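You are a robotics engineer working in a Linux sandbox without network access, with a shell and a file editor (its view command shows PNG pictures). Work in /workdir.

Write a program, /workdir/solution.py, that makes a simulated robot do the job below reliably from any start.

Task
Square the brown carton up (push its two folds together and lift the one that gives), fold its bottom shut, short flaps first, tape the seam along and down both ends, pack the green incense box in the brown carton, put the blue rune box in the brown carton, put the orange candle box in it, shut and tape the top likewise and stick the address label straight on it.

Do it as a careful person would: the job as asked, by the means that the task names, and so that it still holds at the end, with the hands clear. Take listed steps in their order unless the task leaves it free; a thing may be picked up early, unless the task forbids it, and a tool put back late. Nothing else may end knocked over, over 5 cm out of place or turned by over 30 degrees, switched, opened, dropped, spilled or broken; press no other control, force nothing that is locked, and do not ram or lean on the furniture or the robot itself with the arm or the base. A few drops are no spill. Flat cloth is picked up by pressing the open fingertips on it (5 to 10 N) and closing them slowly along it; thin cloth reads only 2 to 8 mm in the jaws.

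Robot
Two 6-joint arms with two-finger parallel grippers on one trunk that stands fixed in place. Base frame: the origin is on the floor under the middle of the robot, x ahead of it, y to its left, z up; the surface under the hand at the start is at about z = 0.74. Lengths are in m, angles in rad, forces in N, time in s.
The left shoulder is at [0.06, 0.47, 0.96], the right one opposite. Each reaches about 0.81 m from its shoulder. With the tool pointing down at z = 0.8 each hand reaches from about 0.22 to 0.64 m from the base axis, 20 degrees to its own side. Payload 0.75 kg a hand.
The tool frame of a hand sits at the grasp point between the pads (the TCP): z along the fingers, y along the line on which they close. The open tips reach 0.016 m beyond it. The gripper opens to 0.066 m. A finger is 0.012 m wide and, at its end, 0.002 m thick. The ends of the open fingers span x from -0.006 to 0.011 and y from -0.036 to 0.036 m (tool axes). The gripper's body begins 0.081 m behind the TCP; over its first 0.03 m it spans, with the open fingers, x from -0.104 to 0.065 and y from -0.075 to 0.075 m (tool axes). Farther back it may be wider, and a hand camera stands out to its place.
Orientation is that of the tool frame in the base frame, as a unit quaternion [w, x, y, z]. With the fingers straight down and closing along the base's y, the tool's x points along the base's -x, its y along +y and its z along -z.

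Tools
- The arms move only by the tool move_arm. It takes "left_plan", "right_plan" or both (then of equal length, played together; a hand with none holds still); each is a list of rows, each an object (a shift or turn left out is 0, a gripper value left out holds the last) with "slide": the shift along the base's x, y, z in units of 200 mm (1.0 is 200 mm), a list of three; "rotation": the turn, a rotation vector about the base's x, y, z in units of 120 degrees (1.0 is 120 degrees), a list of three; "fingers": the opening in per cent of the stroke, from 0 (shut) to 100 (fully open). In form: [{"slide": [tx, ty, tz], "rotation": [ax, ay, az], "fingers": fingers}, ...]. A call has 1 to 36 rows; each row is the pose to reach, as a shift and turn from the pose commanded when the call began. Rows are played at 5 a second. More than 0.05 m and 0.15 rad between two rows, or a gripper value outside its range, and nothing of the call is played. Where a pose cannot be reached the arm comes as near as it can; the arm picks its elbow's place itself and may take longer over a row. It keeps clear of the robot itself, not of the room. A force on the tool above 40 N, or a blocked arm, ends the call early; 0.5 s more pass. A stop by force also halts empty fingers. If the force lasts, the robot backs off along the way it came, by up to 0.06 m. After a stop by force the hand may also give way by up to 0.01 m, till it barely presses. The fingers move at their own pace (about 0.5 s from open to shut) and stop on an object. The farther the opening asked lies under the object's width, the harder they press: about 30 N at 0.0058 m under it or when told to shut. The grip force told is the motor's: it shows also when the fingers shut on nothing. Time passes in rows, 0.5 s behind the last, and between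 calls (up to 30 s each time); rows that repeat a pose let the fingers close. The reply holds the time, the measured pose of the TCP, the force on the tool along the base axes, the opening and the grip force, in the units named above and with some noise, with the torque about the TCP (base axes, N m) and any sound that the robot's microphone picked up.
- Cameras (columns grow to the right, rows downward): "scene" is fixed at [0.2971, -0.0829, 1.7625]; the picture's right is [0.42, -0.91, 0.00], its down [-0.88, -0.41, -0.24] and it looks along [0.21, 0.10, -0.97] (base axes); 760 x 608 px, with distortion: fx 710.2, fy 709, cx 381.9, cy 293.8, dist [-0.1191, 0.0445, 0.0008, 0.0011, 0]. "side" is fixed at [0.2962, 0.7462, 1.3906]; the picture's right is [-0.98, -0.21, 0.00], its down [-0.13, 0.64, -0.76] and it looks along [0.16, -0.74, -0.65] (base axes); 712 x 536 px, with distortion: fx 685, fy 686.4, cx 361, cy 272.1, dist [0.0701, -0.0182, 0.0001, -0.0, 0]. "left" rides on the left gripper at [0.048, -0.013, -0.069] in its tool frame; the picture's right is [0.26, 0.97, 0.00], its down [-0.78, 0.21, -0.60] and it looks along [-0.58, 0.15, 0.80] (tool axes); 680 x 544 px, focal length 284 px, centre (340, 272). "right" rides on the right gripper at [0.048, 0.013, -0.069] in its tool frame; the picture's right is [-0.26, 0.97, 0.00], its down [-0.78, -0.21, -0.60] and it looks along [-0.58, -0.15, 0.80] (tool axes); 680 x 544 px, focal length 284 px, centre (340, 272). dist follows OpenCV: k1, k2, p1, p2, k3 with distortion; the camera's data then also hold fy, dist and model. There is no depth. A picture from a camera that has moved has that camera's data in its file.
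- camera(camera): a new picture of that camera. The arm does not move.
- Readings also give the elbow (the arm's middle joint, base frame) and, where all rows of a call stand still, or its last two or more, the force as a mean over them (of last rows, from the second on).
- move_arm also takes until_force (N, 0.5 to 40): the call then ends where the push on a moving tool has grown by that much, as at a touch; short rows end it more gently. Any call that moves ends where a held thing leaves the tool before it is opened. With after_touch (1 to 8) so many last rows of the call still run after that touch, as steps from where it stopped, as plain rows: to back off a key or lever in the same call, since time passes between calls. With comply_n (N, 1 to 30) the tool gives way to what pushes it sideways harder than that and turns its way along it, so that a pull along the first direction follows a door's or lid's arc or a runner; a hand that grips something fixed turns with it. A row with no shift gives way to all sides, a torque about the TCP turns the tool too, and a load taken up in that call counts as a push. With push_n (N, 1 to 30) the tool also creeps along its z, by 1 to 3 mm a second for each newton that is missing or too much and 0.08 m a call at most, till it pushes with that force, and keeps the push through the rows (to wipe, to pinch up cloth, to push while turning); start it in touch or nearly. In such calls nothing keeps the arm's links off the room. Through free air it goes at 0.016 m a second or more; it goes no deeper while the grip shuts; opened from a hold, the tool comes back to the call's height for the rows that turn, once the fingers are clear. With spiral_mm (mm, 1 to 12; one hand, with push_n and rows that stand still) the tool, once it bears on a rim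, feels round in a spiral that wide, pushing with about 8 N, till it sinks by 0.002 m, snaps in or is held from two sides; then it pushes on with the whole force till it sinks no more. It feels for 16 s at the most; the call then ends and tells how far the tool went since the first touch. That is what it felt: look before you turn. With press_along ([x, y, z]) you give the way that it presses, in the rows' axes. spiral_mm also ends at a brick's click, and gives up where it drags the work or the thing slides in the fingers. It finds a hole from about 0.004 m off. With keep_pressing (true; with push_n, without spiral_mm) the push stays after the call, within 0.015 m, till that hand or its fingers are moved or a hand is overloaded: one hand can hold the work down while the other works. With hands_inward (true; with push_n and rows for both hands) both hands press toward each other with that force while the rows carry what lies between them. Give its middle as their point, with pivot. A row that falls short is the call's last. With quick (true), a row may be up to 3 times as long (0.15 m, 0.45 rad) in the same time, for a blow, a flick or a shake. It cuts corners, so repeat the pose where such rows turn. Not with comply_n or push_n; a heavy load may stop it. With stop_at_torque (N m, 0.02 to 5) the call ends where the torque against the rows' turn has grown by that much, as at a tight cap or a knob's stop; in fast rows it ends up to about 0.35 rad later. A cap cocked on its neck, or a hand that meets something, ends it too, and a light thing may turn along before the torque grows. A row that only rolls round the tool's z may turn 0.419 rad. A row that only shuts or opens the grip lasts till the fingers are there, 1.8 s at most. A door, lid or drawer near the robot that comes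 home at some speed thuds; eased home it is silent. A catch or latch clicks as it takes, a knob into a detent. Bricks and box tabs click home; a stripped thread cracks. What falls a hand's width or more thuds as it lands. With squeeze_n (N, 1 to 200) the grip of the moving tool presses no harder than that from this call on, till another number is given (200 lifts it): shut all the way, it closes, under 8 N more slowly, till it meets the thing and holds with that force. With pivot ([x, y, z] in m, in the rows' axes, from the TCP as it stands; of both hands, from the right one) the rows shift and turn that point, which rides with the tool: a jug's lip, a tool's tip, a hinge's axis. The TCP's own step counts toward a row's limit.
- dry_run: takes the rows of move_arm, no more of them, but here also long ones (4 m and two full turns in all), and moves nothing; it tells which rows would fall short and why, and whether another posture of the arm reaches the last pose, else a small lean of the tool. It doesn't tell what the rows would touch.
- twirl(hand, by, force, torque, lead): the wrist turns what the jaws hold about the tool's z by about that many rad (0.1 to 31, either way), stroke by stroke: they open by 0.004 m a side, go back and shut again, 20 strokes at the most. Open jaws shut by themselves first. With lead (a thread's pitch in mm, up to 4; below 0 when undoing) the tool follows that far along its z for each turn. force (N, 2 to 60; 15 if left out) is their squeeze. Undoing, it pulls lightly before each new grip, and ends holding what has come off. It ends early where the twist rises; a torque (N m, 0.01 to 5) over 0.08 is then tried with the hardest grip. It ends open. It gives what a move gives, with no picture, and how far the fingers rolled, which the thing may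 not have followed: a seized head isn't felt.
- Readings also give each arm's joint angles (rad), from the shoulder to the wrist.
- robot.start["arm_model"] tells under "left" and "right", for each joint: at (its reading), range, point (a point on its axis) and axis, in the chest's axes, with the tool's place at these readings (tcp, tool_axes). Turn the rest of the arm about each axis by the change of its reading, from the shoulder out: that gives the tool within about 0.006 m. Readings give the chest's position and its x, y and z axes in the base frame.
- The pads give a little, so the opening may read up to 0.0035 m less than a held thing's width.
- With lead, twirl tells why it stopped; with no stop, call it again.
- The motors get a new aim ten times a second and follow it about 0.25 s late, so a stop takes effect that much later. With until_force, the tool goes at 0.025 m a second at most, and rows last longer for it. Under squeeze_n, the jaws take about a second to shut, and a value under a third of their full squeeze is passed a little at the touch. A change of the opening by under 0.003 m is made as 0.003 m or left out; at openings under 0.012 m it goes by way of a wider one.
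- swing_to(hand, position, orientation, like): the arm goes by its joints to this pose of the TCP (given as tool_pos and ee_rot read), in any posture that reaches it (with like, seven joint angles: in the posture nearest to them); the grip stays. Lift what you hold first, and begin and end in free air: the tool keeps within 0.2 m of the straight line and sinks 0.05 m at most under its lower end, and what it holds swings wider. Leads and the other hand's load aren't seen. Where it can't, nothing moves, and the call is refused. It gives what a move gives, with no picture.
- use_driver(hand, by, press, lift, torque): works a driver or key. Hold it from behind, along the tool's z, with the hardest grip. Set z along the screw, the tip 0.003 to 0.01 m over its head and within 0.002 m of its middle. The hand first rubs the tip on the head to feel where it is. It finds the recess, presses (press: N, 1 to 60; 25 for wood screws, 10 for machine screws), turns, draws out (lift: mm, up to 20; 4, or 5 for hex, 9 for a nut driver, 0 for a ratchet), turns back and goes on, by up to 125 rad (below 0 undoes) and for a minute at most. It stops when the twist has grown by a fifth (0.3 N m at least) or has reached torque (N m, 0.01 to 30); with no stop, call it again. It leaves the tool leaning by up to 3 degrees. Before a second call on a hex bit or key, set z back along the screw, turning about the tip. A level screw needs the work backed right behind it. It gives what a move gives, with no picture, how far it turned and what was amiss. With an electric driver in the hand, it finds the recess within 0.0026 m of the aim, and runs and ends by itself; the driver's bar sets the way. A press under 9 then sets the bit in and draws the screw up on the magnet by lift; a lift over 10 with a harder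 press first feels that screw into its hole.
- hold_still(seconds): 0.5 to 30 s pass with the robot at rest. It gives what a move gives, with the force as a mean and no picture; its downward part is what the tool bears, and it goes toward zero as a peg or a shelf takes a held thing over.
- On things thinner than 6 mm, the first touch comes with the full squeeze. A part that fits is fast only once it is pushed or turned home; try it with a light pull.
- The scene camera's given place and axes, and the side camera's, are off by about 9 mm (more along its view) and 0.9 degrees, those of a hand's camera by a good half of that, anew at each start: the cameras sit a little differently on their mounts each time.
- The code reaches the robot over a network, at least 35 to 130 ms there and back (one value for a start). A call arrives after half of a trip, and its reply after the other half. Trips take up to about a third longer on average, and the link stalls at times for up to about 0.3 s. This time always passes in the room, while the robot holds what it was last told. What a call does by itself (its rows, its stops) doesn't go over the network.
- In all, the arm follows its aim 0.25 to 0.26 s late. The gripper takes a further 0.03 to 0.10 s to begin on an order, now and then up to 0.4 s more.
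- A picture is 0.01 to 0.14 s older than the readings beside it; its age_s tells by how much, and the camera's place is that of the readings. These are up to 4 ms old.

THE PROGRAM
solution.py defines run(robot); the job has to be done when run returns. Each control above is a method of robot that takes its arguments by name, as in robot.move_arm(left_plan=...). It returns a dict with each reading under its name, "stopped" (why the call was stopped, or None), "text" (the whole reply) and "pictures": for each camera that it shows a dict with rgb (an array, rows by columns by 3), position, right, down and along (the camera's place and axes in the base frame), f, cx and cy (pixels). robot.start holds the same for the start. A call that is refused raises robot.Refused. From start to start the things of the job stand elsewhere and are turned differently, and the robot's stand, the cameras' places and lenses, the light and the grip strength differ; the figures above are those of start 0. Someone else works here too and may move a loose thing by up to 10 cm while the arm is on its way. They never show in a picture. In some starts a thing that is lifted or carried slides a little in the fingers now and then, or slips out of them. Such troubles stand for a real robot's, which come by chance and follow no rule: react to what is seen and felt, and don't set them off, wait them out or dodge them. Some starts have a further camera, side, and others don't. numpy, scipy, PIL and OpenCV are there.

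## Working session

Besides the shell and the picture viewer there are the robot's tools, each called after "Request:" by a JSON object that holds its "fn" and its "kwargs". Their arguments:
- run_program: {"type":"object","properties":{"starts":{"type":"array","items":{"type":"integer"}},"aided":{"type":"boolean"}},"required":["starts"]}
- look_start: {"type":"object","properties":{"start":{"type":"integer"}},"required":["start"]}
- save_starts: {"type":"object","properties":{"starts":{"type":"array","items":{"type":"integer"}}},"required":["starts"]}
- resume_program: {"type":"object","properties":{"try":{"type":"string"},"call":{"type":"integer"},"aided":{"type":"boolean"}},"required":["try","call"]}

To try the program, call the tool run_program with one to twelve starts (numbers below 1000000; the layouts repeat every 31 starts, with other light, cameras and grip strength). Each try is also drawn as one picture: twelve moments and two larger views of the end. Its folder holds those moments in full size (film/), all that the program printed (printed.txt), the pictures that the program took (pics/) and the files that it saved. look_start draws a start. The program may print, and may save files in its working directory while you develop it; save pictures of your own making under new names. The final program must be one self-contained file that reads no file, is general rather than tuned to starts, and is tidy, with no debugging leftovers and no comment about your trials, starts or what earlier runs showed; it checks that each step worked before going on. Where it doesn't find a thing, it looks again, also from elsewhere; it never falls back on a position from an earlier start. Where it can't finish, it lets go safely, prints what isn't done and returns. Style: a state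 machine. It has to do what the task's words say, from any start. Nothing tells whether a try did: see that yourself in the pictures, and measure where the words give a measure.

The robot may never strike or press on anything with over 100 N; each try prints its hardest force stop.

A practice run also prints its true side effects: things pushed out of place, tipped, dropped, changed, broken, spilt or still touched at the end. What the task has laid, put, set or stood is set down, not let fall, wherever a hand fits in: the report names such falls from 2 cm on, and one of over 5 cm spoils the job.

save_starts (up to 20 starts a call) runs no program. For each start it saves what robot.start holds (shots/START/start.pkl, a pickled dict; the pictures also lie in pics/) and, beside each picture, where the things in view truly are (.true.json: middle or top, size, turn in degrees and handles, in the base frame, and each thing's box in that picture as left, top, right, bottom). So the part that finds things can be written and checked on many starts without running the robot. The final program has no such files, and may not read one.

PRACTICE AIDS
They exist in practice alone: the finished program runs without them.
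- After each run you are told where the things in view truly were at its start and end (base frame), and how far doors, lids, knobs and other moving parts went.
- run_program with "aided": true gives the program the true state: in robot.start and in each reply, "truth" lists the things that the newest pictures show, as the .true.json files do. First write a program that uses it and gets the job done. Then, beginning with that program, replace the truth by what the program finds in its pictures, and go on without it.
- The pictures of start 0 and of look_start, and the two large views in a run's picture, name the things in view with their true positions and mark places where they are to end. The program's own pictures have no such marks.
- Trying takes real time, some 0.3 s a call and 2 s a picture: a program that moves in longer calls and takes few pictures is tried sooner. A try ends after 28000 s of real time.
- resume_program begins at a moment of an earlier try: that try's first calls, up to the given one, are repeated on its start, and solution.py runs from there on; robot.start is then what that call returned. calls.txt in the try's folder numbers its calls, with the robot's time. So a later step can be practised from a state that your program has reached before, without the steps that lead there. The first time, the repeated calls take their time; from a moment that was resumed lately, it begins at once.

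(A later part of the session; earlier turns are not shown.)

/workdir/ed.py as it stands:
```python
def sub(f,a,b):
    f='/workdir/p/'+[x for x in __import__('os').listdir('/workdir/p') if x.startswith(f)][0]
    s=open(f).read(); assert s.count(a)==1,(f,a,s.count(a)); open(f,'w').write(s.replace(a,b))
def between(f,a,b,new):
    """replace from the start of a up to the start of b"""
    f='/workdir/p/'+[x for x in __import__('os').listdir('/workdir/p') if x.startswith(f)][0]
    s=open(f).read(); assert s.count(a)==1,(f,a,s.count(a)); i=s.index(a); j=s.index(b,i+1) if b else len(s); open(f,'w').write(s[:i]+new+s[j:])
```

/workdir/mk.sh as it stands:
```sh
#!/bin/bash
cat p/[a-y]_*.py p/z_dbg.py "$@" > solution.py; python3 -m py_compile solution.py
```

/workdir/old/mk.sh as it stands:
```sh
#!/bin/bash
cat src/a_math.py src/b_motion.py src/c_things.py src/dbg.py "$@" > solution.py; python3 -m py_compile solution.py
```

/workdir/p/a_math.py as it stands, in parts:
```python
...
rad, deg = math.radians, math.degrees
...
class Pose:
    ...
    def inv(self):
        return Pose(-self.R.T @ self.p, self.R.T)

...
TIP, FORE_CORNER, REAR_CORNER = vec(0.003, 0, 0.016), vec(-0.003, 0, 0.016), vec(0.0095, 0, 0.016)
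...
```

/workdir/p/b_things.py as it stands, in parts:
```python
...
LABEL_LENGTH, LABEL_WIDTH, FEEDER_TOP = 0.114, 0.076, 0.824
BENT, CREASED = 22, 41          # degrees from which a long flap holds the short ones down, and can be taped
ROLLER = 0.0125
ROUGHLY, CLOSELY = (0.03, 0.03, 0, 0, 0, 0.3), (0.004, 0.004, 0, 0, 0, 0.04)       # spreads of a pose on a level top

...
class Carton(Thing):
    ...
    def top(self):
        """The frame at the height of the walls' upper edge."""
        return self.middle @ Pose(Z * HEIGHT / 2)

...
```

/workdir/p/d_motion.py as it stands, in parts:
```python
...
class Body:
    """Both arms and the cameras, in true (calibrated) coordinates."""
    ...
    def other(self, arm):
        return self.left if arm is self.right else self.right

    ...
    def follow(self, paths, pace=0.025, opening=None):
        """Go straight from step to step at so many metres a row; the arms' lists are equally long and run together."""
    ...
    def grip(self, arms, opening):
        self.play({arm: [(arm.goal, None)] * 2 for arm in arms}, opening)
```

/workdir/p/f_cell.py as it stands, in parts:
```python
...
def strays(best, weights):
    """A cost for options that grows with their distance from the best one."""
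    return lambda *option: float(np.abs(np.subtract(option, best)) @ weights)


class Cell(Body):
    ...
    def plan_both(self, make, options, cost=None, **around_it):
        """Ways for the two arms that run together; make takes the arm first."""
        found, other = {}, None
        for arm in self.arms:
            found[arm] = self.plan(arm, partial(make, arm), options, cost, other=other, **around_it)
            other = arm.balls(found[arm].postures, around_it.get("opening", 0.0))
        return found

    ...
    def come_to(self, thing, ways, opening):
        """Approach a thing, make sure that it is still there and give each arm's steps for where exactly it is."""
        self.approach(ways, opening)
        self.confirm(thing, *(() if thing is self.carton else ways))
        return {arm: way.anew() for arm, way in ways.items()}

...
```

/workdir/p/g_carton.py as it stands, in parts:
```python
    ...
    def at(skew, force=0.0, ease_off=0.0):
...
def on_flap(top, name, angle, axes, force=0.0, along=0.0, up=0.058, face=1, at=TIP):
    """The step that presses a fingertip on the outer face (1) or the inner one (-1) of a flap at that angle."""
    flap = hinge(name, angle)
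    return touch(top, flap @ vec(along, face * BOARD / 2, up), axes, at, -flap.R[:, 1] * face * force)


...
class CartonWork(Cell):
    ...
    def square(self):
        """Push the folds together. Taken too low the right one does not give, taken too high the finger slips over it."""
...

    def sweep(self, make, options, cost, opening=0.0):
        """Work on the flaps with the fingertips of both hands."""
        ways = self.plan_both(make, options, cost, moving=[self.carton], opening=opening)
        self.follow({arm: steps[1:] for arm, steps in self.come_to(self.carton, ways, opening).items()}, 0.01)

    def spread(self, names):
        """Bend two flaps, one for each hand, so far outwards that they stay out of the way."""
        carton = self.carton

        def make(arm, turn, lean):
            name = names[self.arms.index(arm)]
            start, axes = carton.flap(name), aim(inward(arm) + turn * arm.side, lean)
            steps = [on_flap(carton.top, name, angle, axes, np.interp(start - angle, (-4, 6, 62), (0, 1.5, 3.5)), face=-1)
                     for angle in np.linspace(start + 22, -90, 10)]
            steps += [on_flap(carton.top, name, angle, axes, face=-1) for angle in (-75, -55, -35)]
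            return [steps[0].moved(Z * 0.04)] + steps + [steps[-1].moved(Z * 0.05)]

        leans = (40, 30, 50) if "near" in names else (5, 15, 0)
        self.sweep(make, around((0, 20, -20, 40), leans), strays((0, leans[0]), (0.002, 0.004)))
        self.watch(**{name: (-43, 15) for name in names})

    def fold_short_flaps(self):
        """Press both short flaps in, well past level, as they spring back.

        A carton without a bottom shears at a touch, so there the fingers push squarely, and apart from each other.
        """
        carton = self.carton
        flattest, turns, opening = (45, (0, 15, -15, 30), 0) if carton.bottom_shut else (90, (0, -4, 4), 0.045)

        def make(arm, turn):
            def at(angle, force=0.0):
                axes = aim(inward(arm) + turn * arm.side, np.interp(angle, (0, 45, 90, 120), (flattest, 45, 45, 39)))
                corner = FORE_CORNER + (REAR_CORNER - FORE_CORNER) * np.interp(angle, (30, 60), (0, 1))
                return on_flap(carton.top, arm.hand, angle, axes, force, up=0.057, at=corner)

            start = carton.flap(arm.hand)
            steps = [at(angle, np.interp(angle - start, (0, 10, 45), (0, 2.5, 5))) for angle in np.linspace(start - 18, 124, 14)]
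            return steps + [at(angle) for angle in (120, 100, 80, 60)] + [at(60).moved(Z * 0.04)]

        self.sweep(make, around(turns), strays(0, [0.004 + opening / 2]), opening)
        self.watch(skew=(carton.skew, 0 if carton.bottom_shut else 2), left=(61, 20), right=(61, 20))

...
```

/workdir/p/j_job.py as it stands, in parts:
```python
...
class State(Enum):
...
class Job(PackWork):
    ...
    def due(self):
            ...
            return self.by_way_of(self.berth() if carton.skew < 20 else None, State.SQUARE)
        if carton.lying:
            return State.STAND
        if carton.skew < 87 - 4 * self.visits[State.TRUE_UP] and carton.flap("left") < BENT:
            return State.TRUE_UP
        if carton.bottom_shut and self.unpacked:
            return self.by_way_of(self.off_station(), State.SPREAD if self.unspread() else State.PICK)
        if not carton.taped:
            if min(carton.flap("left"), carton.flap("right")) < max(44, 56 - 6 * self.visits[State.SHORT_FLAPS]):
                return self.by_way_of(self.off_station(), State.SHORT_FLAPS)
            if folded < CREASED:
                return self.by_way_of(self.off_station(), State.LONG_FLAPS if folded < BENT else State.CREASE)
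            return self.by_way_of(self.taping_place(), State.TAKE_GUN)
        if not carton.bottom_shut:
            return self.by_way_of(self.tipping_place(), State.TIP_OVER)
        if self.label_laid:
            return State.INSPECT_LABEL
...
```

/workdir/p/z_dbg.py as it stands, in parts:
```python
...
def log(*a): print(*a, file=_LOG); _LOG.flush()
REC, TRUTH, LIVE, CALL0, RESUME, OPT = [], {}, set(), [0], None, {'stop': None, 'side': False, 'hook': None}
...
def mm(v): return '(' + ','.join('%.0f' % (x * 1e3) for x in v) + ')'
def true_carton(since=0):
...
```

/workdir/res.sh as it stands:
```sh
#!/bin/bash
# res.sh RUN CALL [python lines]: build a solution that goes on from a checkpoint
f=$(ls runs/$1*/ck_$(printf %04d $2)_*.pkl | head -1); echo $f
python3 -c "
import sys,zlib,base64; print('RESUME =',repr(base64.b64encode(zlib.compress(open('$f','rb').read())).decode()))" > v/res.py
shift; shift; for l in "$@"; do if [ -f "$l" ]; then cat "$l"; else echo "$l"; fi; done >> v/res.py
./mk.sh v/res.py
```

```bash
cd /workdir && cat ed.py && cat > e1.py <<'EOF'
from ed import *
between('g_', '    def sweep(', '    def spread(', '''    def sweep(self, make, options, cost, opening=0.0, apart=1):
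        """Work on the flaps with the fingertips of both hands; for so many steps they stay apart by the opening."""
        ways = self.plan_both(make, options, cost, moving=[self.carton], opening=opening)
        paths = self.come_to(self.carton, ways, opening)
        if opening:
            self.follow({arm: steps[1:apart] for arm, steps in paths.items()}, 0.01)
            self.grip(self.arms, 0)
        self.follow({arm: steps[apart if opening else 1:] for arm, steps in paths.items()}, 0.01)

''')
sub('g_', '''        A carton without a bottom shears at a touch, so there the fingers push squarely, and apart from each other.
''', '''        A carton without a bottom shears at a touch, so there the fingers begin squarely, and apart from each other.
        Then they shut, which leaves the flaps free to find their way between the walls.
''')
sub('g_', '''            steps = [at(angle, np.interp(angle - start, (0, 10, 45), (0, 2.5, 5))) for angle in np.linspace(start - 18, 124, 14)]
''', '''            angles = np.interp(range(14), (0, 7, 13), (start - 18, max(50, start), 124))
            steps = [at(angle, np.interp(angle - start, (0, 10, 45), (0, 2.5, 5))) for angle in angles]
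''')
sub('g_', "strays(0, [0.004 + opening / 2]), opening)", "strays(0, [0.004 + opening / 2]), opening, 8)")
EOF
python3 e1.py && cat > v/sf.py <<'EOF'
import sys as _sys
_fo = Body.follow
def _dfo(j, paths, pace=0.025, *a, **k):
    f = _sys._getframe(1)
    if f.f_code.co_name != 'sweep': return _fo(j, paths, pace, *a, **k)
    U = j.carton.top.inv(); n = len(paths[j.left])
    for i in range(n):
        _fo(j, {arm: s[i:i + 1] for arm, s in paths.items()}, pace); P, th, fl = true_carton(0); r = REC[-1][2]; Q = U @ P
        log('  ', i, 'L', mm(U @ j.left.pose @ FORE_CORNER), 'R', mm(U @ j.right.pose @ FORE_CORNER), 'c', mm(Q.p), '%.0f' % deg(Q.yaw), 'sk%.0f' % th, *['%.0f' % v for v in fl['bottom']])
Body.follow = _dfo
OPT['stop']=lambda j,s: s is not State.SHORT_FLAPS
EOF
./res.sh 096_start145 136 v/sf.py
```

```text
def sub(f,a,b):
    f='/workdir/p/'+[x for x in __import__('os').listdir('/workdir/p') if x.startswith(f)][0]
    s=open(f).read(); assert s.count(a)==1,(f,a,s.count(a)); open(f,'w').write(s.replace(a,b))
def between(f,a,b,new):
    """replace from the start of a up to the start of b"""
    f='/workdir/p/'+[x for x in __import__('os').listdir('/workdir/p') if x.startswith(f)][0]
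    s=open(f).read(); assert s.count(a)==1,(f,a,s.count(a)); i=s.index(a); j=s.index(b,i+1) if b else len(s); open(f,'w').write(s[:i]+new+s[j:])
runs/096_start145/ck_0136_SHORT_FLAPS.pkl
```

Request:
{"fn": "resume_program", "kwargs": {"try": "096_start145", "call": 136, "aided": true}}

```text
start 145: the program ran to its end; ended at 313 s after 32 calls; force stops 0; side effects: none; picture: runs/100_start145/film.png
truly, at the start (base frame, m): brown carton middle [0.459, -0.001, 0.742], turned -104.0 degrees; green incense box middle [0.598, 0.285, 0.762], turned 91.0 degrees; brown carton inside top [0.416, 0.009, 0.818], turned -104.0 degrees; blue rune box middle [0.38, -0.369, 0.765], turned -92.0 degrees; orange candle box middle [0.479, -0.35, 0.774], turned -81.0 degrees; address label middle [0.463, 0.29, 0.824], turned 88.0 degrees; brown carton back wall middle [0.423, -0.147, 0.751], turned to 178.0 degrees (shut 90.0, open 0.0); brown carton back bottom flap middle [0.337, -0.125, 0.751], turned to 0.0 degrees (shut 90.0, open 0.0); brown carton back top flap middle [0.509, -0.168, 0.751], turned to 0.0 degrees (shut 90.0, open 0.0); brown carton left bottom flap middle [0.385, 0.053, 0.748], turned to 0.0 degrees (shut 90.0, open 0.0); brown carton front bottom flap middle [0.373, 0.02, 0.742], turned to 0.0 degrees (shut 90.0, open 0.0); brown carton left wall middle [0.468, 0.033, 0.748], turned to 2.0 degrees (shut 90.0, open 0.0); label feeder middle [0.437, 0.291, 0.786], turned 88.0 degrees; brown carton front top flap middle [0.545, -0.023, 0.742], turned to 0.0 degrees (shut 90.0, open 0.0); brown carton left top flap middle [0.55, 0.012, 0.748], turned to 0.0 degrees (shut 90.0, open 0.0); order board middle [0.498, 0.289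, 0.744], turned 88.0 degrees
truly, at the end (base frame, m): brown carton middle [0.348, 0.005, 0.866], turned -87.0 degrees; green incense box middle [0.598, 0.285, 0.762], turned 91.0 degrees; brown carton inside top [0.425, 0.009, 0.911], turned -87.0 degrees; blue rune box middle [0.38, -0.369, 0.765], turned -92.0 degrees; orange candle box middle [0.479, -0.35, 0.774], turned -81.0 degrees; address label middle [0.463, 0.29, 0.824], turned 88.0 degrees; brown carton right bottom flap middle [0.429, -0.076, 0.937], turned to 50.8 degrees (shut 90.0, open 0.0); brown carton left bottom flap middle [0.42, 0.083, 0.929], turned to 65.4 degrees (shut 90.0, open 0.0); brown carton front bottom flap middle [0.347, 0.005, 0.955], turned to -1.5 degrees (shut 90.0, open 0.0); brown carton left wall middle [0.42, 0.117, 0.866], turned to 87.8 degrees (shut 90.0, open 0.0); brown carton right wall middle [0.43, -0.106, 0.866], turned to 87.8 degrees (shut 90.0, open 0.0); brown carton back bottom flap middle [0.503, 0.006, 0.955], turned to -1.5 degrees (shut 90.0, open 0.0); label feeder middle [0.437, 0.291, 0.786], turned 88.0 degrees; brown carton left top flap middle [0.42, 0.117, 0.782], turned to 0.0 degrees (shut 90.0, open 0.0); brown carton right top flap middle [0.43, -0.106, 0.782], turned to -0.0 degrees (shut 90.0, open 0.0); brown carton back wall middle [0.502, 0.006, 0.866], turned to 92.2 degrees (shut 90.0, open 0.0)
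truly, parts that move: brown carton back wall turns from 90 (shut) to 0 (open) degrees: 178 at the start, 91.3 to 178 on the way, 92.2 at the end; brown carton back bottom flap turns from 90 (shut) to 0 (open) degrees: 0 at the start, -1.5 to 0 on the way, -1.5 at the end; brown carton back top flap turns from 90 (shut) to 0 (open) degrees: 0 at the start, -0.2 to 0.9 on the way, 0.9 at the end; brown carton left bottom flap turns from 90 (shut) to 0 (open) degrees: 0 at the start, -8.1 to 125.8 on the way, 65.4 at the end; brown carton front bottom flap turns from 90 (shut) to 0 (open) degrees: 0 at the start, -2.1 to 1.2 on the way, -1.5 at the end; brown carton left wall turns from 90 (shut) to 0 (open) degrees: 2 at the start, 2 to 88.7 on the way, 87.8 at the end; brown carton front top flap turns from 90 (shut) to 0 (open) degrees: 0 at the start, -1.3 to 1.5 on the way, 1.3 at the end; brown carton left top flap turns from 90 (shut) to 0 (open) degrees: 0 at the start, 0 to 0 on the way, 0 at the end
```

```bash
cd /workdir && cat runs/100*/log.txt | cut -c1-200
```

```text
   0 L (130,-0,52) R (-126,-1,53) c (6,2,-50) 2 sk89 -8 -8 1 0
   1 L (119,-1,54) R (-116,-2,57) c (5,0,-50) 2 sk88 -4 -3 1 0
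   2 L (108,1,54) R (-106,-1,55) c (5,2,-49) 3 sk88 6 8 1 0
   3 L (99,-1,52) R (-97,-3,56) c (3,-1,-50) 3 sk87 14 18 1 0
   4 L (87,-0,52) R (-85,-1,52) c (2,0,-50) 4 sk86 26 29 1 0
   5 L (76,0,46) R (-76,-2,46) c (1,-0,-50) 4 sk86 37 40 0 -0
   6 L (68,-0,39) R (-67,-3,40) c (1,-1,-50) 4 sk86 47 50 -1 -1
   0 L (59,-3,33) R (-57,-4,34) c (0,-7,-50) 3 sk86 60 61 -1 -1
   1 L (53,-4,23) R (-51,-4,23) c (-0,-8,-51) 3 sk87 74 73 -2 -2
   2 L (50,-4,10) R (-48,-4,10) c (-1,-7,-51) 3 sk87 89 86 -2 -2
   3 L (48,-4,-0) R (-47,-6,6) c (-0,-8,-51) 3 sk87 100 89 -2 -2
   4 L (52,-5,-12) R (-46,-6,5) c (0,-9,-51) 3 sk87 114 90 -2 -2
   5 L (57,-5,-21) R (-47,-7,5) c (0,-9,-51) 3 sk87 126 90 -2 -2
   6 L (52,-4,-16) R (-47,-6,5) c (0,-9,-51) 3 sk87 118 90 -2 -2
   7 L (45,0,1) R (-44,-3,6) c (2,-6,-51) 4 sk88 98 89 -2 -2
   8 L (47,0,19) R (-47,-2,23) c (2,-5,-51) 4 sk88 80 74 -2 -2
   9 L (56,-0,37) R (-54,-1,40) c (3,-4,-51) 4 sk88 65 57 -2 -2
   10 L (56,-1,77) R (-56,-2,80) c (3,-4,-51) 4 sk88 65 51 -2 -2
136 SHORT_FLAPS cf0.88 w0.89 M (425,1,866) h92 88 66 52 0 0 | T d(0,-5,-0) dh-1.0 tilt0 88 65 51 -2 -2 / 0 -0 1 1
calls 168 cpu 3
```

```bash
cd /workdir && cat > e1.py <<'EOF'
from ed import *
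sub('g_', '''        Then they shut, which leaves the flaps free to find their way between the walls.
''', '''        Then they shut and draw each flap a little aside, off the wall that it would catch on when short of square.
''')
sub('g_', '''                return on_flap(carton.top, arm.hand, angle, axes, force, up=0.057, at=corner)
''', '''                aside = np.interp(angle, (55, 90), (0, 0.007 - 0.004 * arm.side)) * (not carton.bottom_shut)
                return on_flap(carton.top, arm.hand, angle, axes, force, aside, 0.057, at=corner)
''')
EOF
python3 e1.py && ./res.sh 096_start145 136 v/sf.py
```

```text
runs/096_start145/ck_0136_SHORT_FLAPS.pkl
```

Request:
{"fn": "resume_program", "kwargs": {"try": "096_start145", "call": 136, "aided": true}}

```text
start 145: the program ran to its end; ended at 313 s after 32 calls; force stops 0; side effects: none; picture: runs/101_start145/film.png
truly, at the start (base frame, m): brown carton middle [0.459, -0.001, 0.742], turned -104.0 degrees; green incense box middle [0.598, 0.285, 0.762], turned 91.0 degrees; brown carton inside top [0.416, 0.009, 0.818], turned -104.0 degrees; blue rune box middle [0.38, -0.369, 0.765], turned -92.0 degrees; orange candle box middle [0.479, -0.35, 0.774], turned -81.0 degrees; address label middle [0.463, 0.29, 0.824], turned 88.0 degrees; brown carton back wall middle [0.423, -0.147, 0.751], turned to 178.0 degrees (shut 90.0, open 0.0); brown carton back bottom flap middle [0.337, -0.125, 0.751], turned to 0.0 degrees (shut 90.0, open 0.0); brown carton back top flap middle [0.509, -0.168, 0.751], turned to 0.0 degrees (shut 90.0, open 0.0); brown carton left bottom flap middle [0.385, 0.053, 0.748], turned to 0.0 degrees (shut 90.0, open 0.0); brown carton front bottom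 flap middle [0.373, 0.02, 0.742], turned to 0.0 degrees (shut 90.0, open 0.0); brown carton left wall middle [0.468, 0.033, 0.748], turned to 2.0 degrees (shut 90.0, open 0.0); label feeder middle [0.437, 0.291, 0.786], turned 88.0 degrees; brown carton front top flap middle [0.545, -0.023, 0.742], turned to 0.0 degrees (shut 90.0, open 0.0); brown carton left top flap middle [0.55, 0.012, 0.748], turned to 0.0 degrees (shut 90.0, open 0.0); order board middle [0.498, 0.289, 0.744], turned 88.0 degrees
truly, at the end (base frame, m): brown carton middle [0.346, 0.007, 0.866], turned -90.0 degrees; green incense box middle [0.598, 0.285, 0.762], turned 91.0 degrees; brown carton inside top [0.422, 0.008, 0.911], turned -90.0 degrees; blue rune box middle [0.38, -0.369, 0.765], turned -92.0 degrees; orange candle box middle [0.479, -0.35, 0.774], turned -81.0 degrees; address label middle [0.463, 0.29, 0.824], turned 88.0 degrees; brown carton right bottom flap middle [0.424, -0.078, 0.938], turned to 50.5 degrees (shut 90.0, open 0.0); brown carton left bottom flap middle [0.421, 0.086, 0.936], turned to 52.9 degrees (shut 90.0, open 0.0); brown carton front bottom flap middle [0.347, 0.007, 0.955], turned to 1.4 degrees (shut 90.0, open 0.0); brown carton right wall middle [0.423, -0.107, 0.866], turned to 87.8 degrees (shut 90.0, open 0.0); brown carton left wall middle [0.422, 0.117, 0.866], turned to 87.8 degrees (shut 90.0, open 0.0); brown carton back bottom flap middle [0.499, 0.002, 0.955], turned to 0.0 degrees (shut 90.0, open 0.0); label feeder middle [0.437, 0.291, 0.786], turned 88.0 degrees; brown carton right top flap middle [0.423, -0.107, 0.782], turned to -0.0 degrees (shut 90.0, open 0.0); brown carton left top flap middle [0.422, 0.117, 0.782], turned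 to 0.0 degrees (shut 90.0, open 0.0); brown carton back wall middle [0.499, 0.002, 0.866], turned to 92.2 degrees (shut 90.0, open 0.0)
truly, parts that move: brown carton back wall turns from 90 (shut) to 0 (open) degrees: 178 at the start, 88.4 to 178 on the way, 92.2 at the end; brown carton back bottom flap turns from 90 (shut) to 0 (open) degrees: 0 at the start, 0 to 0 on the way, 0 at the end; brown carton back top flap turns from 90 (shut) to 0 (open) degrees: 0 at the start, -0.2 to 0.8 on the way, 0.1 at the end; brown carton left bottom flap turns from 90 (shut) to 0 (open) degrees: 0 at the start, -8.1 to 94.5 on the way, 52.9 at the end; brown carton front bottom flap turns from 90 (shut) to 0 (open) degrees: 0 at the start, 0 to 2.1 on the way, 1.4 at the end; brown carton left wall turns from 90 (shut) to 0 (open) degrees: 2 at the start, 2 to 91.6 on the way, 87.8 at the end; brown carton front top flap turns from 90 (shut) to 0 (open) degrees: 0 at the start, -2.2 to 2 on the way, 1.4 at the end; brown carton left top flap turns from 90 (shut) to 0 (open) degrees: 0 at the start, 0 to 0 on the way, 0 at the end
```

```bash
cd /workdir && cat runs/101*/log.txt | cut -c1-200
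```

```text
   0 L (130,0,51) R (-125,-2,54) c (4,3,-50) 1 sk89 -8 -8 1 0
   1 L (119,-1,54) R (-117,-3,56) c (5,2,-50) 1 sk88 -4 -3 1 0
   2 L (109,1,53) R (-106,-1,54) c (5,3,-49) 2 sk89 6 8 1 0
   3 L (99,0,51) R (-96,-2,55) c (3,3,-50) 1 sk89 15 18 1 0
   4 L (88,0,52) R (-86,-1,51) c (3,3,-50) 1 sk89 26 29 1 0
   5 L (77,-0,46) R (-76,-1,44) c (2,3,-50) 1 sk89 38 40 1 0
   6 L (69,-1,40) R (-68,-2,38) c (3,2,-50) 1 sk89 48 50 1 0
   0 L (58,-2,32) R (-56,-2,35) c (1,-4,-51) 1 sk89 62 60 1 0
   1 L (51,-4,22) R (-51,2,22) c (0,-3,-50) -0 sk91 76 74 1 0
   2 L (48,-4,10) R (-48,4,10) c (0,-2,-51) -1 sk91 90 85 1 0
   3 L (49,-7,7) R (-49,4,6) c (-0,-4,-51) -1 sk92 92 89 2 0
   4 L (52,-12,6) R (-51,-1,5) c (-0,-6,-51) -1 sk92 93 90 2 0
   5 L (54,-14,5) R (-52,-2,4) c (-0,-7,-51) -1 sk92 94 90 2 0
   6 L (54,-14,5) R (-53,-3,4) c (-0,-7,-51) -1 sk92 94 90 2 0
   7 L (50,-8,7) R (-48,4,7) c (-0,-3,-51) -1 sk92 92 88 2 0
   8 L (50,-5,20) R (-47,7,22) c (-0,-2,-51) -1 sk91 78 75 1 0
   9 L (56,-1,36) R (-53,3,39) c (0,-1,-50) 1 sk88 59 59 1 0
   10 L (56,-1,77) R (-54,3,78) c (1,-1,-50) 1 sk88 53 50 1 0
136 SHORT_FLAPS cf0.90 w0.94 M (424,-0,866) h90 87 54 51 0 0 | T d(1,-5,-0) dh-0.5 tilt0 88 53 50 1 0 / 0 -0 1 0
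calls 168 cpu 3
```

```bash
cd /workdir && for d in runs/08[5-9]* runs/09[0-6]*; do grep -E "^[0-9]+ (STAND|TRUE_UP|SHORT_FLAPS|LONG_FLAPS|CREASE)" $d/log.txt | awk -v d=$(basename $d) '{s=$0; sub(/.*tilt[0-9]+ /,"",s); sub(/ \/.*/,"",s); printf "%s%s[%s] ", (NR==1?d" ":""), substr($2,1,2), s} END{if(NR)print ""}' | cut -c1-260; done
```

```text
085_start42 ST[86 -9 -9 0 0] SH[87 66 62 -2 -1] LO[89 86 85 38 25] CR[89 87 87 45 44] ST[89 -9 -8 1 -0] SH[89 61 62 -39 -34] LO[89 85 86 30 24] CR[89 87 87 45 44] 
085_start67 ST[88 -8 -9 0 0] SH[87 62 61 -2 -1] LO[90 85 85 35 24] CR[90 87 87 44 44] ST[90 -8 -9 1 -0] 
085_start71 ST[78 0 -0 0 0] ST[78 0 -0 0 0] ST[78 0 -0 0 0] ST[78 0 -0 0 0] 
085_start74 ST[88 -8 -8 0 0] SH[87 67 50 -2 -0] SH[88 79 52 1 -2] SH[88 77 54 1 -1] SH[87 67 54 0 -2] 
085_start81 ST[88 -9 -9 0 0] SH[87 64 63 -2 -1] LO[90 85 85 35 30] CR[90 86 86 44 44] ST[90 -8 -9 1 0] SH[90 62 61 -40 -38] LO[90 84 84 27 23] CR[90 86 86 44 44] 
085_start93 ST[84 -9 -9 0 0] SH[87 63 61 -2 -1] LO[90 86 85 35 30] CR[90 86 86 44 44] ST[90 -8 -9 1 -0] SH[90 61 60 -40 -36] LO[90 84 84 26 24] CR[90 86 86 44 44] 
091_start108 ST[86 -8 -8 1 0] TR[87 -8 -9 1 0] SH[87 63 62 -2 -1] LO[90 85 85 35 30] CR[90 86 86 44 44] ST[90 -8 -8 1 -0] SH[90 62 62 -40 -36] LO[90 84 84 27 24] CR[90 86 86 44 44] 
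091_start35 ST[88 -8 -9 1 0] SH[87 64 60 -2 -1] LO[90 86 85 36 26] CR[90 86 86 44 44] ST[90 -7 -9 1 -0] SH[90 61 60 -40 -36] LO[90 84 84 26 24] CR[90 86 86 44 45] 
091_start38 ST[89 -8 -9 1 0] SH[87 63 61 -2 -1] LO[90 86 85 35 29] CR[90 86 86 45 45] ST[90 -8 -8 1 -0] SH[90 61 61 -42 -37] LO[90 83 84 24 23] LO[90 83 84 26 24] CR[90 86 86 44 44] 
091_start50 ST[87 -8 -9 1 0] TR[89 -8 -9 1 0] SH[87 63 61 -2 -1] LO[90 86 85 36 30] CR[90 86 86 45 45] ST[90 -8 -9 1 -0] SH[90 62 62 -40 -37] LO[90 84 84 27 24] CR[90 86 86 44 44] 
091_start90 ST[87 -8 -10 1 0] TR[89 -8 -10 1 0] SH[87 65 60 -2 -1] LO[90 85 85 35 30] CR[90 86 86 45 44] ST[90 -7 -10 1 0] SH[90 61 61 -39 -39] LO[90 84 84 27 22] CR[90 87 86 44 45] 
091_start98 ST[88 -8 -8 1 0] SH[87 61 58 -2 -1] LO[90 85 85 35 30] CR[90 86 86 44 44] ST[90 -9 -8 1 -0] 
095_start98 SH[90 61 62 -39 -36] LO[90 84 85 28 24] CR[90 87 87 44 45] 
096_start131 ST[88 -8 -8 1 0] SH[87 62 63 -2 -1] LO[90 86 85 36 26] CR[90 86 86 44 44] ST[90 -8 -9 0 -0] SH[90 62 61 -40 -38] LO[90 84 84 27 23] CR[90 86 86 44 45] 
096_start136 ST[76 0 -0 0 0] ST[76 0 -0 0 0] ST[76 0 -0 0 0] ST[76 0 -0 0 0] 
096_start139 ST[88 -8 -9 0 0] SH[87 60 61 -2 -1] LO[90 85 86 37 25] CR[90 86 86 44 44] ST[90 -9 -8 1 0] SH[90 62 64 -40 -36] LO[90 84 84 27 24] CR[90 86 86 45 44] 
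096_start143 ST[89 -8 -8 1 0] SH[87 62 61 -2 -1] LO[90 86 85 35 29] CR[90 86 86 44 45] ST[90 -8 -8 0 -0] SH[90 62 61 -40 -37] LO[90 83 84 26 24] LO[90 84 84 29 24] CR[90 86 86 44 44] 
096_start145 ST[88 -8 -8 1 0] TR[89 -8 -8 1 0] SH[81 -9 4 1 0] 
096_start148 ST[88 -8 -9 1 0] TR[87 -9 -10 1 0] SH[59 -0 2 1 0] TR[59 -0 2 1 0] TR[59 -0 2 1 0] TR[59 -0 2 1 0] 
```

```bash
cd /workdir && ls runs/101*/ck* && ./res.sh 101_start145 168 "OPT['stop']=lambda j,s: s in (State.TAKE_GUN, State.TURN) or j.visits[s]>3"
```

```text
runs/101_start145/ck_0136_SHORT_FLAPS.pkl
runs/101_start145/ck_0168_END.pkl
runs/101_start145/ck_0168_LONG_FLAPS.pkl
runs/101_start145/ck_0168_END.pkl
```

Request:
{"fn": "resume_program", "kwargs": {"try": "101_start145", "call": 168, "aided": true}}

```text
start 145: the program ran to its end; ended at 393 s after 51 calls; force stops 0; side effects: none; picture: runs/102_start145/film.png
truly, at the start (base frame, m): brown carton middle [0.459, -0.001, 0.742], turned -104.0 degrees; green incense box middle [0.598, 0.285, 0.762], turned 91.0 degrees; brown carton inside top [0.416, 0.009, 0.818], turned -104.0 degrees; blue rune box middle [0.38, -0.369, 0.765], turned -92.0 degrees; orange candle box middle [0.479, -0.35, 0.774], turned -81.0 degrees; address label middle [0.463, 0.29, 0.824], turned 88.0 degrees; brown carton back wall middle [0.423, -0.147, 0.751], turned to 178.0 degrees (shut 90.0, open 0.0); brown carton back bottom flap middle [0.337, -0.125, 0.751], turned to 0.0 degrees (shut 90.0, open 0.0); brown carton back top flap middle [0.509, -0.168, 0.751], turned to 0.0 degrees (shut 90.0, open 0.0); brown carton left bottom flap middle [0.385, 0.053, 0.748], turned to 0.0 degrees (shut 90.0, open 0.0); brown carton front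 bottom flap middle [0.373, 0.02, 0.742], turned to 0.0 degrees (shut 90.0, open 0.0); brown carton left wall middle [0.468, 0.033, 0.748], turned to 2.0 degrees (shut 90.0, open 0.0); label feeder middle [0.437, 0.291, 0.786], turned 88.0 degrees; brown carton front top flap middle [0.545, -0.023, 0.742], turned to 0.0 degrees (shut 90.0, open 0.0); brown carton left top flap middle [0.55, 0.012, 0.748], turned to 0.0 degrees (shut 90.0, open 0.0); order board middle [0.498, 0.289, 0.744], turned 88.0 degrees
truly, at the end (base frame, m): brown carton middle [0.333, 0.004, 0.866], turned -78.0 degrees; green incense box middle [0.598, 0.285, 0.762], turned 91.0 degrees; brown carton inside top [0.408, 0.019, 0.911], turned -78.0 degrees; blue rune box middle [0.38, -0.369, 0.765], turned -92.0 degrees; orange candle box middle [0.479, -0.35, 0.774], turned -81.0 degrees; address label middle [0.463, 0.29, 0.824], turned 88.0 degrees; brown carton left bottom flap middle [0.393, 0.091, 0.916], turned to 86.3 degrees (shut 90.0, open 0.0); brown carton right bottom flap middle [0.423, -0.053, 0.916], turned to 86.3 degrees (shut 90.0, open 0.0); brown carton left wall middle [0.386, 0.129, 0.866], turned to 89.9 degrees (shut 90.0, open 0.0); brown carton front bottom flap middle [0.358, 0.009, 0.945], turned to 43.6 degrees (shut 90.0, open 0.0); brown carton right wall middle [0.43, -0.091, 0.866], turned to 89.9 degrees (shut 90.0, open 0.0); brown carton back bottom flap middle [0.457, 0.029, 0.945], turned to 43.6 degrees (shut 90.0, open 0.0); label feeder middle [0.437, 0.291, 0.786], turned 88.0 degrees; brown carton back wall middle [0.483, 0.034, 0.866], turned to 90.1 degrees (shut 90.0, open 0.0); brown carton left top flap middle [0.386, 0.129, 0.782], turned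 to 0.0 degrees (shut 90.0, open 0.0); brown carton right top flap middle [0.43, -0.091, 0.782], turned to -0.0 degrees (shut 90.0, open 0.0)
truly, parts that move: brown carton back wall turns from 90 (shut) to 0 (open) degrees: 178 at the start, 87.4 to 178 on the way, 90.1 at the end; brown carton back bottom flap turns from 90 (shut) to 0 (open) degrees: 0 at the start, -1 to 47.9 on the way, 43.6 at the end; brown carton back top flap turns from 90 (shut) to 0 (open) degrees: 0 at the start, -0.2 to 7.1 on the way, -0.2 at the end; brown carton left bottom flap turns from 90 (shut) to 0 (open) degrees: 0 at the start, -8.1 to 94.5 on the way, 86.3 at the end; brown carton front bottom flap turns from 90 (shut) to 0 (open) degrees: 0 at the start, -0.4 to 70.4 on the way, 43.6 at the end; brown carton left wall turns from 90 (shut) to 0 (open) degrees: 2 at the start, 2 to 92.6 on the way, 89.9 at the end; brown carton front top flap turns from 90 (shut) to 0 (open) degrees: 0 at the start, -2.2 to 4.5 on the way, 1.7 at the end; brown carton left top flap turns from 90 (shut) to 0 (open) degrees: 0 at the start, 0 to 0 on the way, 0 at the end
```

```bash
cd /workdir && cat runs/102*/log.txt | cut -c1-200
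```

```text
168 LONG_FLAPS cf0.74 w0.91 M (419,9,866) h93 90 87 87 33 24 | T d(1,-6,-0) dh-1.1 tilt0 90 85 85 34 24 / 0 -0 1 1
205 CREASE cf0.91 w0.29 M (411,15,866) h101 90 87 87 43 45 | T d(4,-4,-0) dh-0.2 tilt1 90 86 86 44 44 / 0 -0 2 -0
calls 219 cpu 11
```

```bash
cd /workdir && cat > e1.py <<'EOF'
from ed import *
sub('g_', "(0, 0.007 - 0.004 * arm.side))", "(0, 0.0035 - 0.003 * arm.side))")
sub('j_', "< max(44, 56 - 6 * self.visits[State.SHORT_FLAPS]):", "< TUCKED:")
sub('b_', "BENT, CREASED = 22, 41          # degrees from which a long flap holds the short ones down, and can be taped\n",
"BENT, CREASED = 22, 41          # degrees from which a long flap holds the short ones down, and can be taped\nTUCKED = 45                     # and from which a short flap can be held down\n")
EOF
python3 e1.py; cat ck.py core.py | head -80; cat runs/096_start136/log.txt | cut -c1-250; sed -n 120,247p p/b_things.py
```

```text
"""load a checkpoint offline"""
exec(open('/workdir/core.py').read())
import io,__main__
def load(run,call):
    f=glob.glob(f'/workdir/runs/{run}*/ck_{call:04d}_*.pkl')[0]
    j=Job(Still(shot(6)))
    class U(pickle.Unpickler):
        def persistent_load(s,n): return j.robot if n=='robot' else globals()[n]
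    n,d,T,S=U(open(f,'rb')).load(); j.__dict__.update(d); j.T=T; return j
def views_of(j,run,calls):
    """the pictures of these calls as views, with j's calibration"""
    d=glob.glob(f'/workdir/runs/{run}*')[0]; start,rec=pickle.load(open(d+'/rec.pkl','rb')); out=[]
    files=[f for f in sorted(glob.glob(d+'/pics/*.png'),key=lambda f:int(f.split('/')[-1].split('_')[0])) if '/000_' not in f]
    base=min(int(os.path.basename(f)[3:7]) for f in glob.glob(d+'/ck_*.pkl')); n=sum(r[0]=='camera' and bool(r[2]) for r in rec); files=files[len(files)-n:]; k=0
    if 'left_tool_pos' in start:
        for a in j.arms: a.take(start)
    for i,(name,cam,r) in enumerate(rec[:max(calls)-base]):
        if 'left_tool_pos' in r:
            for a in j.arms: a.take(r)
        if name=='camera' and r:
            if base+i+1 in calls: v=View({'scene':j.scene,'side':Camera('side'),'left':j.left.camera,'right':j.right.camera}[cam],pic(files[k]),j.arms); v.truth={t['name']:t for t in r.get('truth',[])}; v.file=files[k]; out.append(v)
            k+=1
    return out
"""offline loader of the program's parts"""
import glob,json,pickle,sys,os,time
for _f in sorted(glob.glob('/workdir/p/[a-y]_*.py')): exec(compile(open(_f).read(),_f,'exec'))
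from mosaic import mosaic
np.set_printoptions(precision=4, suppress=True, linewidth=170)
class Still:
    class Refused(Exception): pass
    def __init__(s,start): s.start=start
def shot(n): return pickle.load(open(f'/workdir/shots/{n}/start.pkl','rb'))
def truth(s):
    th={}
    for f in glob.glob(f'/workdir/shots/{s}/pics/*.true.json'):
        for t in json.load(open(f))['things']: th[t['name']]=t
    return th
def draw(view,things,scale=1,reach=2,others=None):
    im=np.clip(view.rgb[...,::-1],0,255); im=(255*(im/255.)**0.8).astype('u1').copy()
    im=cv2.resize(im,None,fx=scale,fy=scale,interpolation=cv2.INTER_CUBIC)
    for t in things:
        o=Outline(view,t,solids_of(others or things,t)).match(reach)
        for p,c,r in zip(o.pixels,o.clarity,o.rim):
            cv2.circle(im,tuple(np.int32((p+0.5)*scale*8-4)),8,((0,255,0) if r else (255,255,0)) if c>0.5 else (0,0,255),-1,shift=3)
    return im
def pic(f):
    d=json.load(open(f[:-4]+'.json')); d['rgb']=cv2.imread(f)[...,::-1].copy()
    for k in('position','right','down','along','dist'):
        if k in d: d[k]=np.array(d[k],float)
    return d
def replay(d,cls=None,upto=10**9):
    start,rec=pickle.load(open(d+'/rec.pkl','rb'))[:2]; start=dict(start,pictures={c:pic(f'{d}/pics/000_{c}.png') for c in('left','right','scene')})
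    b=(cls or Cell)(Still(start)); views=[]; files=[f for f in sorted(glob.glob(d+'/pics/*.png'),key=lambda f:int(f.split('/')[-1].split('_')[0])) if '/000_' not in f]; T={t['name']:t for t in start.get('truth',[])}
    for i,(name,cam,r) in enumerate(rec[:upto]):
        if 'left_tool_pos' in r:
            for a in b.arms: a.take(r)
        if name=='camera':
            views.append(View({'scene':b.scene,'left':b.left.camera,'right':b.right.camera}[cam],pic(files[len(views)]),b.arms)); views[-1].call=i+1; views[-1].truth={t['name']:t for t in r.get('truth',[])}
        for t in r.get('truth',[]): T.setdefault(t['name'],t)
    return b,views,T
def tground(t,turn=0): return flat_pose(t['centre'][0],t['centre'][1],rad(t['yaw']+turn))
DATA=['runs/063_start6']+sorted(glob.glob('runs/064_*'))
def log(*a): pass
def mm(v): return '(' + ','.join('%.0f' % (x * 1e3) for x in v) + ')'
def st(a): return ''
0 SURVEY M (423,-39,818) h92 2 0 0 0 0 | T d(0,0,-0) dh0.1 tilt0 2 0 -0 0 0 / 0 -0 0 0
58 LINE_UP cf0.87 w0.98 M (473,-53,818) h83 2 0 0 0 0 | T d(-1,-1,-0) dh-0.0 tilt0 2 0 -0 0 0 / 0 -0 0 0
72 SQUARE cf0.90 feel(2,-1) w0.94 M (462,-143,818) h84 76 0 0 0 0 | T d(-0,0,-0) dh0.2 tilt0 76 0 -0 0 0 / 0 -0 0 0
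101 STAND TROUBLE #102 no free way for the right arm ['approach', 'travel', 'route'] last0.94 M (462,-143,818) h84 76 0 0 0 0 | T d(-0,0,-0) dh0.2 tilt0 76 0 -0 0 0 / 0 -0 0 0
102 RECOVER M (462,-143,818) h84 76 0 0 0 0 | T d(-1,0,-0) dh0.2 tilt0 76 0 -0 0 0 / 0 -0 0 0
113 STAND TROUBLE #116 no free way for the right arm ['approach', 'travel', 'route'] last0.94 M (462,-143,818) h84 76 0 0 0 0 | T d(-1,0,-0) dh0.2 tilt0 76 0 -0 0 0 / 0 -0 0 0
116 RECOVER M (462,-143,818) h84 76 0 0 0 0 | T d(-1,0,-0) dh0.3 tilt0 76 0 -0 0 0 / 0 -0 0 0
127 STAND TROUBLE #130 no free way for the right arm ['approach', 'travel', 'route'] last0.94 M (462,-143,818) h84 76 0 0 0 0 | T d(-1,0,-0) dh0.3 tilt0 76 0 -0 0 0 / 0 -0 0 0
130 RECOVER M (462,-143,818) h84 76 0 0 0 0 | T d(-1,0,-0) dh0.3 tilt0 76 0 -0 0 0 / 0 -0 0 0
141 STAND TROUBLE #144 no free way for the right arm ['approach', 'travel', 'route'] last0.94 M (462,-143,818) h84 76 0 0 0 0 | T d(-1,0,-0) dh0.3 tilt0 76 0 -0 0 0 / 0 -0 0 0
144 RECOVER M (462,-143,818) h84 76 0 0 0 0 | T d(-1,0,-0) dh0.2 tilt0 76 0 -0 0 0 / 0 -0 0 0
calls 155 cpu 85

    FLAPS = tuple(HINGE)

    def __init__(self):
        super().__init__("brown carton", [])
        self.form = Guess((2, 0, 0, 0, 0), np.zeros(5))
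        self.taped = self.bottom_shut = False       # the end in work, and the other one
        self.contents = {}              # boxes, with their poses on the frame of its top
        self.lay()

    def lay(self):
        self.rest, self.lying = Pose(Z * (TABLE + HALF_WIDTH), Rx(-math.pi / 2)), True

    def stand(self):
        self.rest, self.lying = Pose(Z * (TABLE + self.foot)), False

    def expect(self, **angles):
        """Set angles, by the name of a flap or as skew, each as (value, spread); the others stay as they are."""
        form = Guess(self.form.value, np.zeros(5))
        for name, (value, spread) in angles.items():
            i = (("skew",) + self.FLAPS).index(name)
            form.expected[i], form.value[i], form.spread[i] = value, value, spread
        self.form = form

    def doubts(self):
        """Those of its angles that are free to change and can be seen, each as (value, spread)."""
        folded = min(self.flap("near"), self.flap("far"))
        free = () if self.lying or folded > 85 else self.FLAPS[2:] if folded > BENT else self.FLAPS
        doubts = {name: (self.flap(name), 25) for name in free}
        if not self.bottom_shut and self.flap("left") < 45:
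            doubts["skew"] = self.skew, 40 if self.lying else 12
        return doubts

    @property
    def guise(self):
        """All that is known of it, to be taken up again later."""
        return dict(vars(self))

    @guise.setter
    def guise(self, guise):
        vars(self).update(guise)

    @property
    def foot(self):
        return ON_BOTTOM if self.bottom_shut else ON_FLAPS

    @property
    def skew(self):
        return self.form.value[0]

    def flap(self, name):
        return self.form.value[1 + self.FLAPS.index(name)]

    @property
    def middle(self):
        return self.pose @ Pose(-X * WIDTH / 2 * math.cos(rad(self.skew)))

    @property
    def top(self):
        """The frame at the height of the walls' upper edge."""
        return self.middle @ Pose(Z * HEIGHT / 2)

    def shape(self):
        """The four walls, the four flaps of the end in work, the other four, then what is inside."""
        across = -vec(math.cos(rad(self.skew)), math.sin(rad(self.skew)), 0)
        near = Y * WIDTH / 2
        sides = ((near + (X * LENGTH + across * WIDTH) / 2, across, WIDTH),
                 (near + (across * WIDTH - X * LENGTH) / 2, -across, WIDTH),
                 (near, X, LENGTH), (near + across * WIDTH, -X, LENGTH))
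        walls, flaps = [], {1: [], -1: []}
        for name, (inner, along, width) in zip(self.FLAPS, sides):
            wall = Pose(inner, np.column_stack([along, (-along[1], along[0], 0), Z])) @ Pose(Y * BOARD / 2)
            walls.append(Solid(wall, (width, BOARD, HEIGHT), "card"))
            for end, angle in ((1, self.flap(name)), (-1, 90.0 * self.bottom_shut)):
                plate = wall @ Pose(Z * end * HINGE[name], Rx(end * rad(angle))) @ Pose(Z * end * FLAP / 2)
                flaps[end].append(Solid(plate, (width - 0.004, BOARD, FLAP), "card"))
        inside = [Solid(pose.moved(Z * HEIGHT / 2), box.half * 2) for box, pose in self.contents.items()]
        return walls + flaps[1] + flaps[-1] + inside

    def guesses(self):
        return [self.shift, self.form]


class Box(Thing):
    """One of the boxes to be packed."""

    def __init__(self, name):
        super().__init__(name, [], symmetry=math.pi, weight=0.8)
        self.colour, (length, width, height) = BOXES[name]
        self.faces = ((length, width, height), (length, height, width), (width, height, length))
        self.lay(self.faces[0])

    def lay(self, size):
        self.parts, self.rest = [Solid(Pose(), size, self.colour)], Pose(Z * (TRAY + size[2] / 2))

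    @property
    def half(self):
        return self.parts[0].half


def make_gun():
    """The tape gun about its roller: x from the handle to the roller, y to the roll, z up as it lies."""
    return Thing("tape gun", [Solid((-0.229, 0.032, 0), (0.129, 0.02, 0.03), "red"),
                              Solid((-0.105, 0.059, 0), (0.074, 0.074, 0.05), "red", drum=True),
                              Solid((-0.105, 0.059, 0), (0.107, 0.107, 0.048), "tape", drum=True),
                              Solid((0, 0, 0), (0.025, 0.025, 0.052), "dark", drum=True),
                              Solid((-0.09, 0.02, -0.0275), (0.19, 0.05, 0.003))],
                 Pose(Z * (TRAY + 0.029)), weight=5.9, balance=(-0.12, 0.04, 0))


def make_label():
    """The label, x from its free end inwards."""
    return Thing("address label", [Solid(Pose(), (LABEL_LENGTH, LABEL_WIDTH, 0.0006), "white")], symmetry=math.pi)


def make_feeder():
    """The feeder about its label."""
    return Thing("label feeder", make_label().parts + [Solid((0.03, 0, -0.0385), (0.109, 0.118, 0.073), "dark")],
                 Pose(Z * FEEDER_TOP))


def make_tray(name, length, width):
    return Thing(name, [Solid(Pose(), (length, width, TRAY - TABLE), "card")], Pose(Z * (TRAY + TABLE) / 2), math.pi)


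def make_leaflet():
    """The leaflet about the middle of its foot; it leans towards x."""
    sheet = Pose(R=Ry(rad(30))) @ Pose(Z * 0.15)
```

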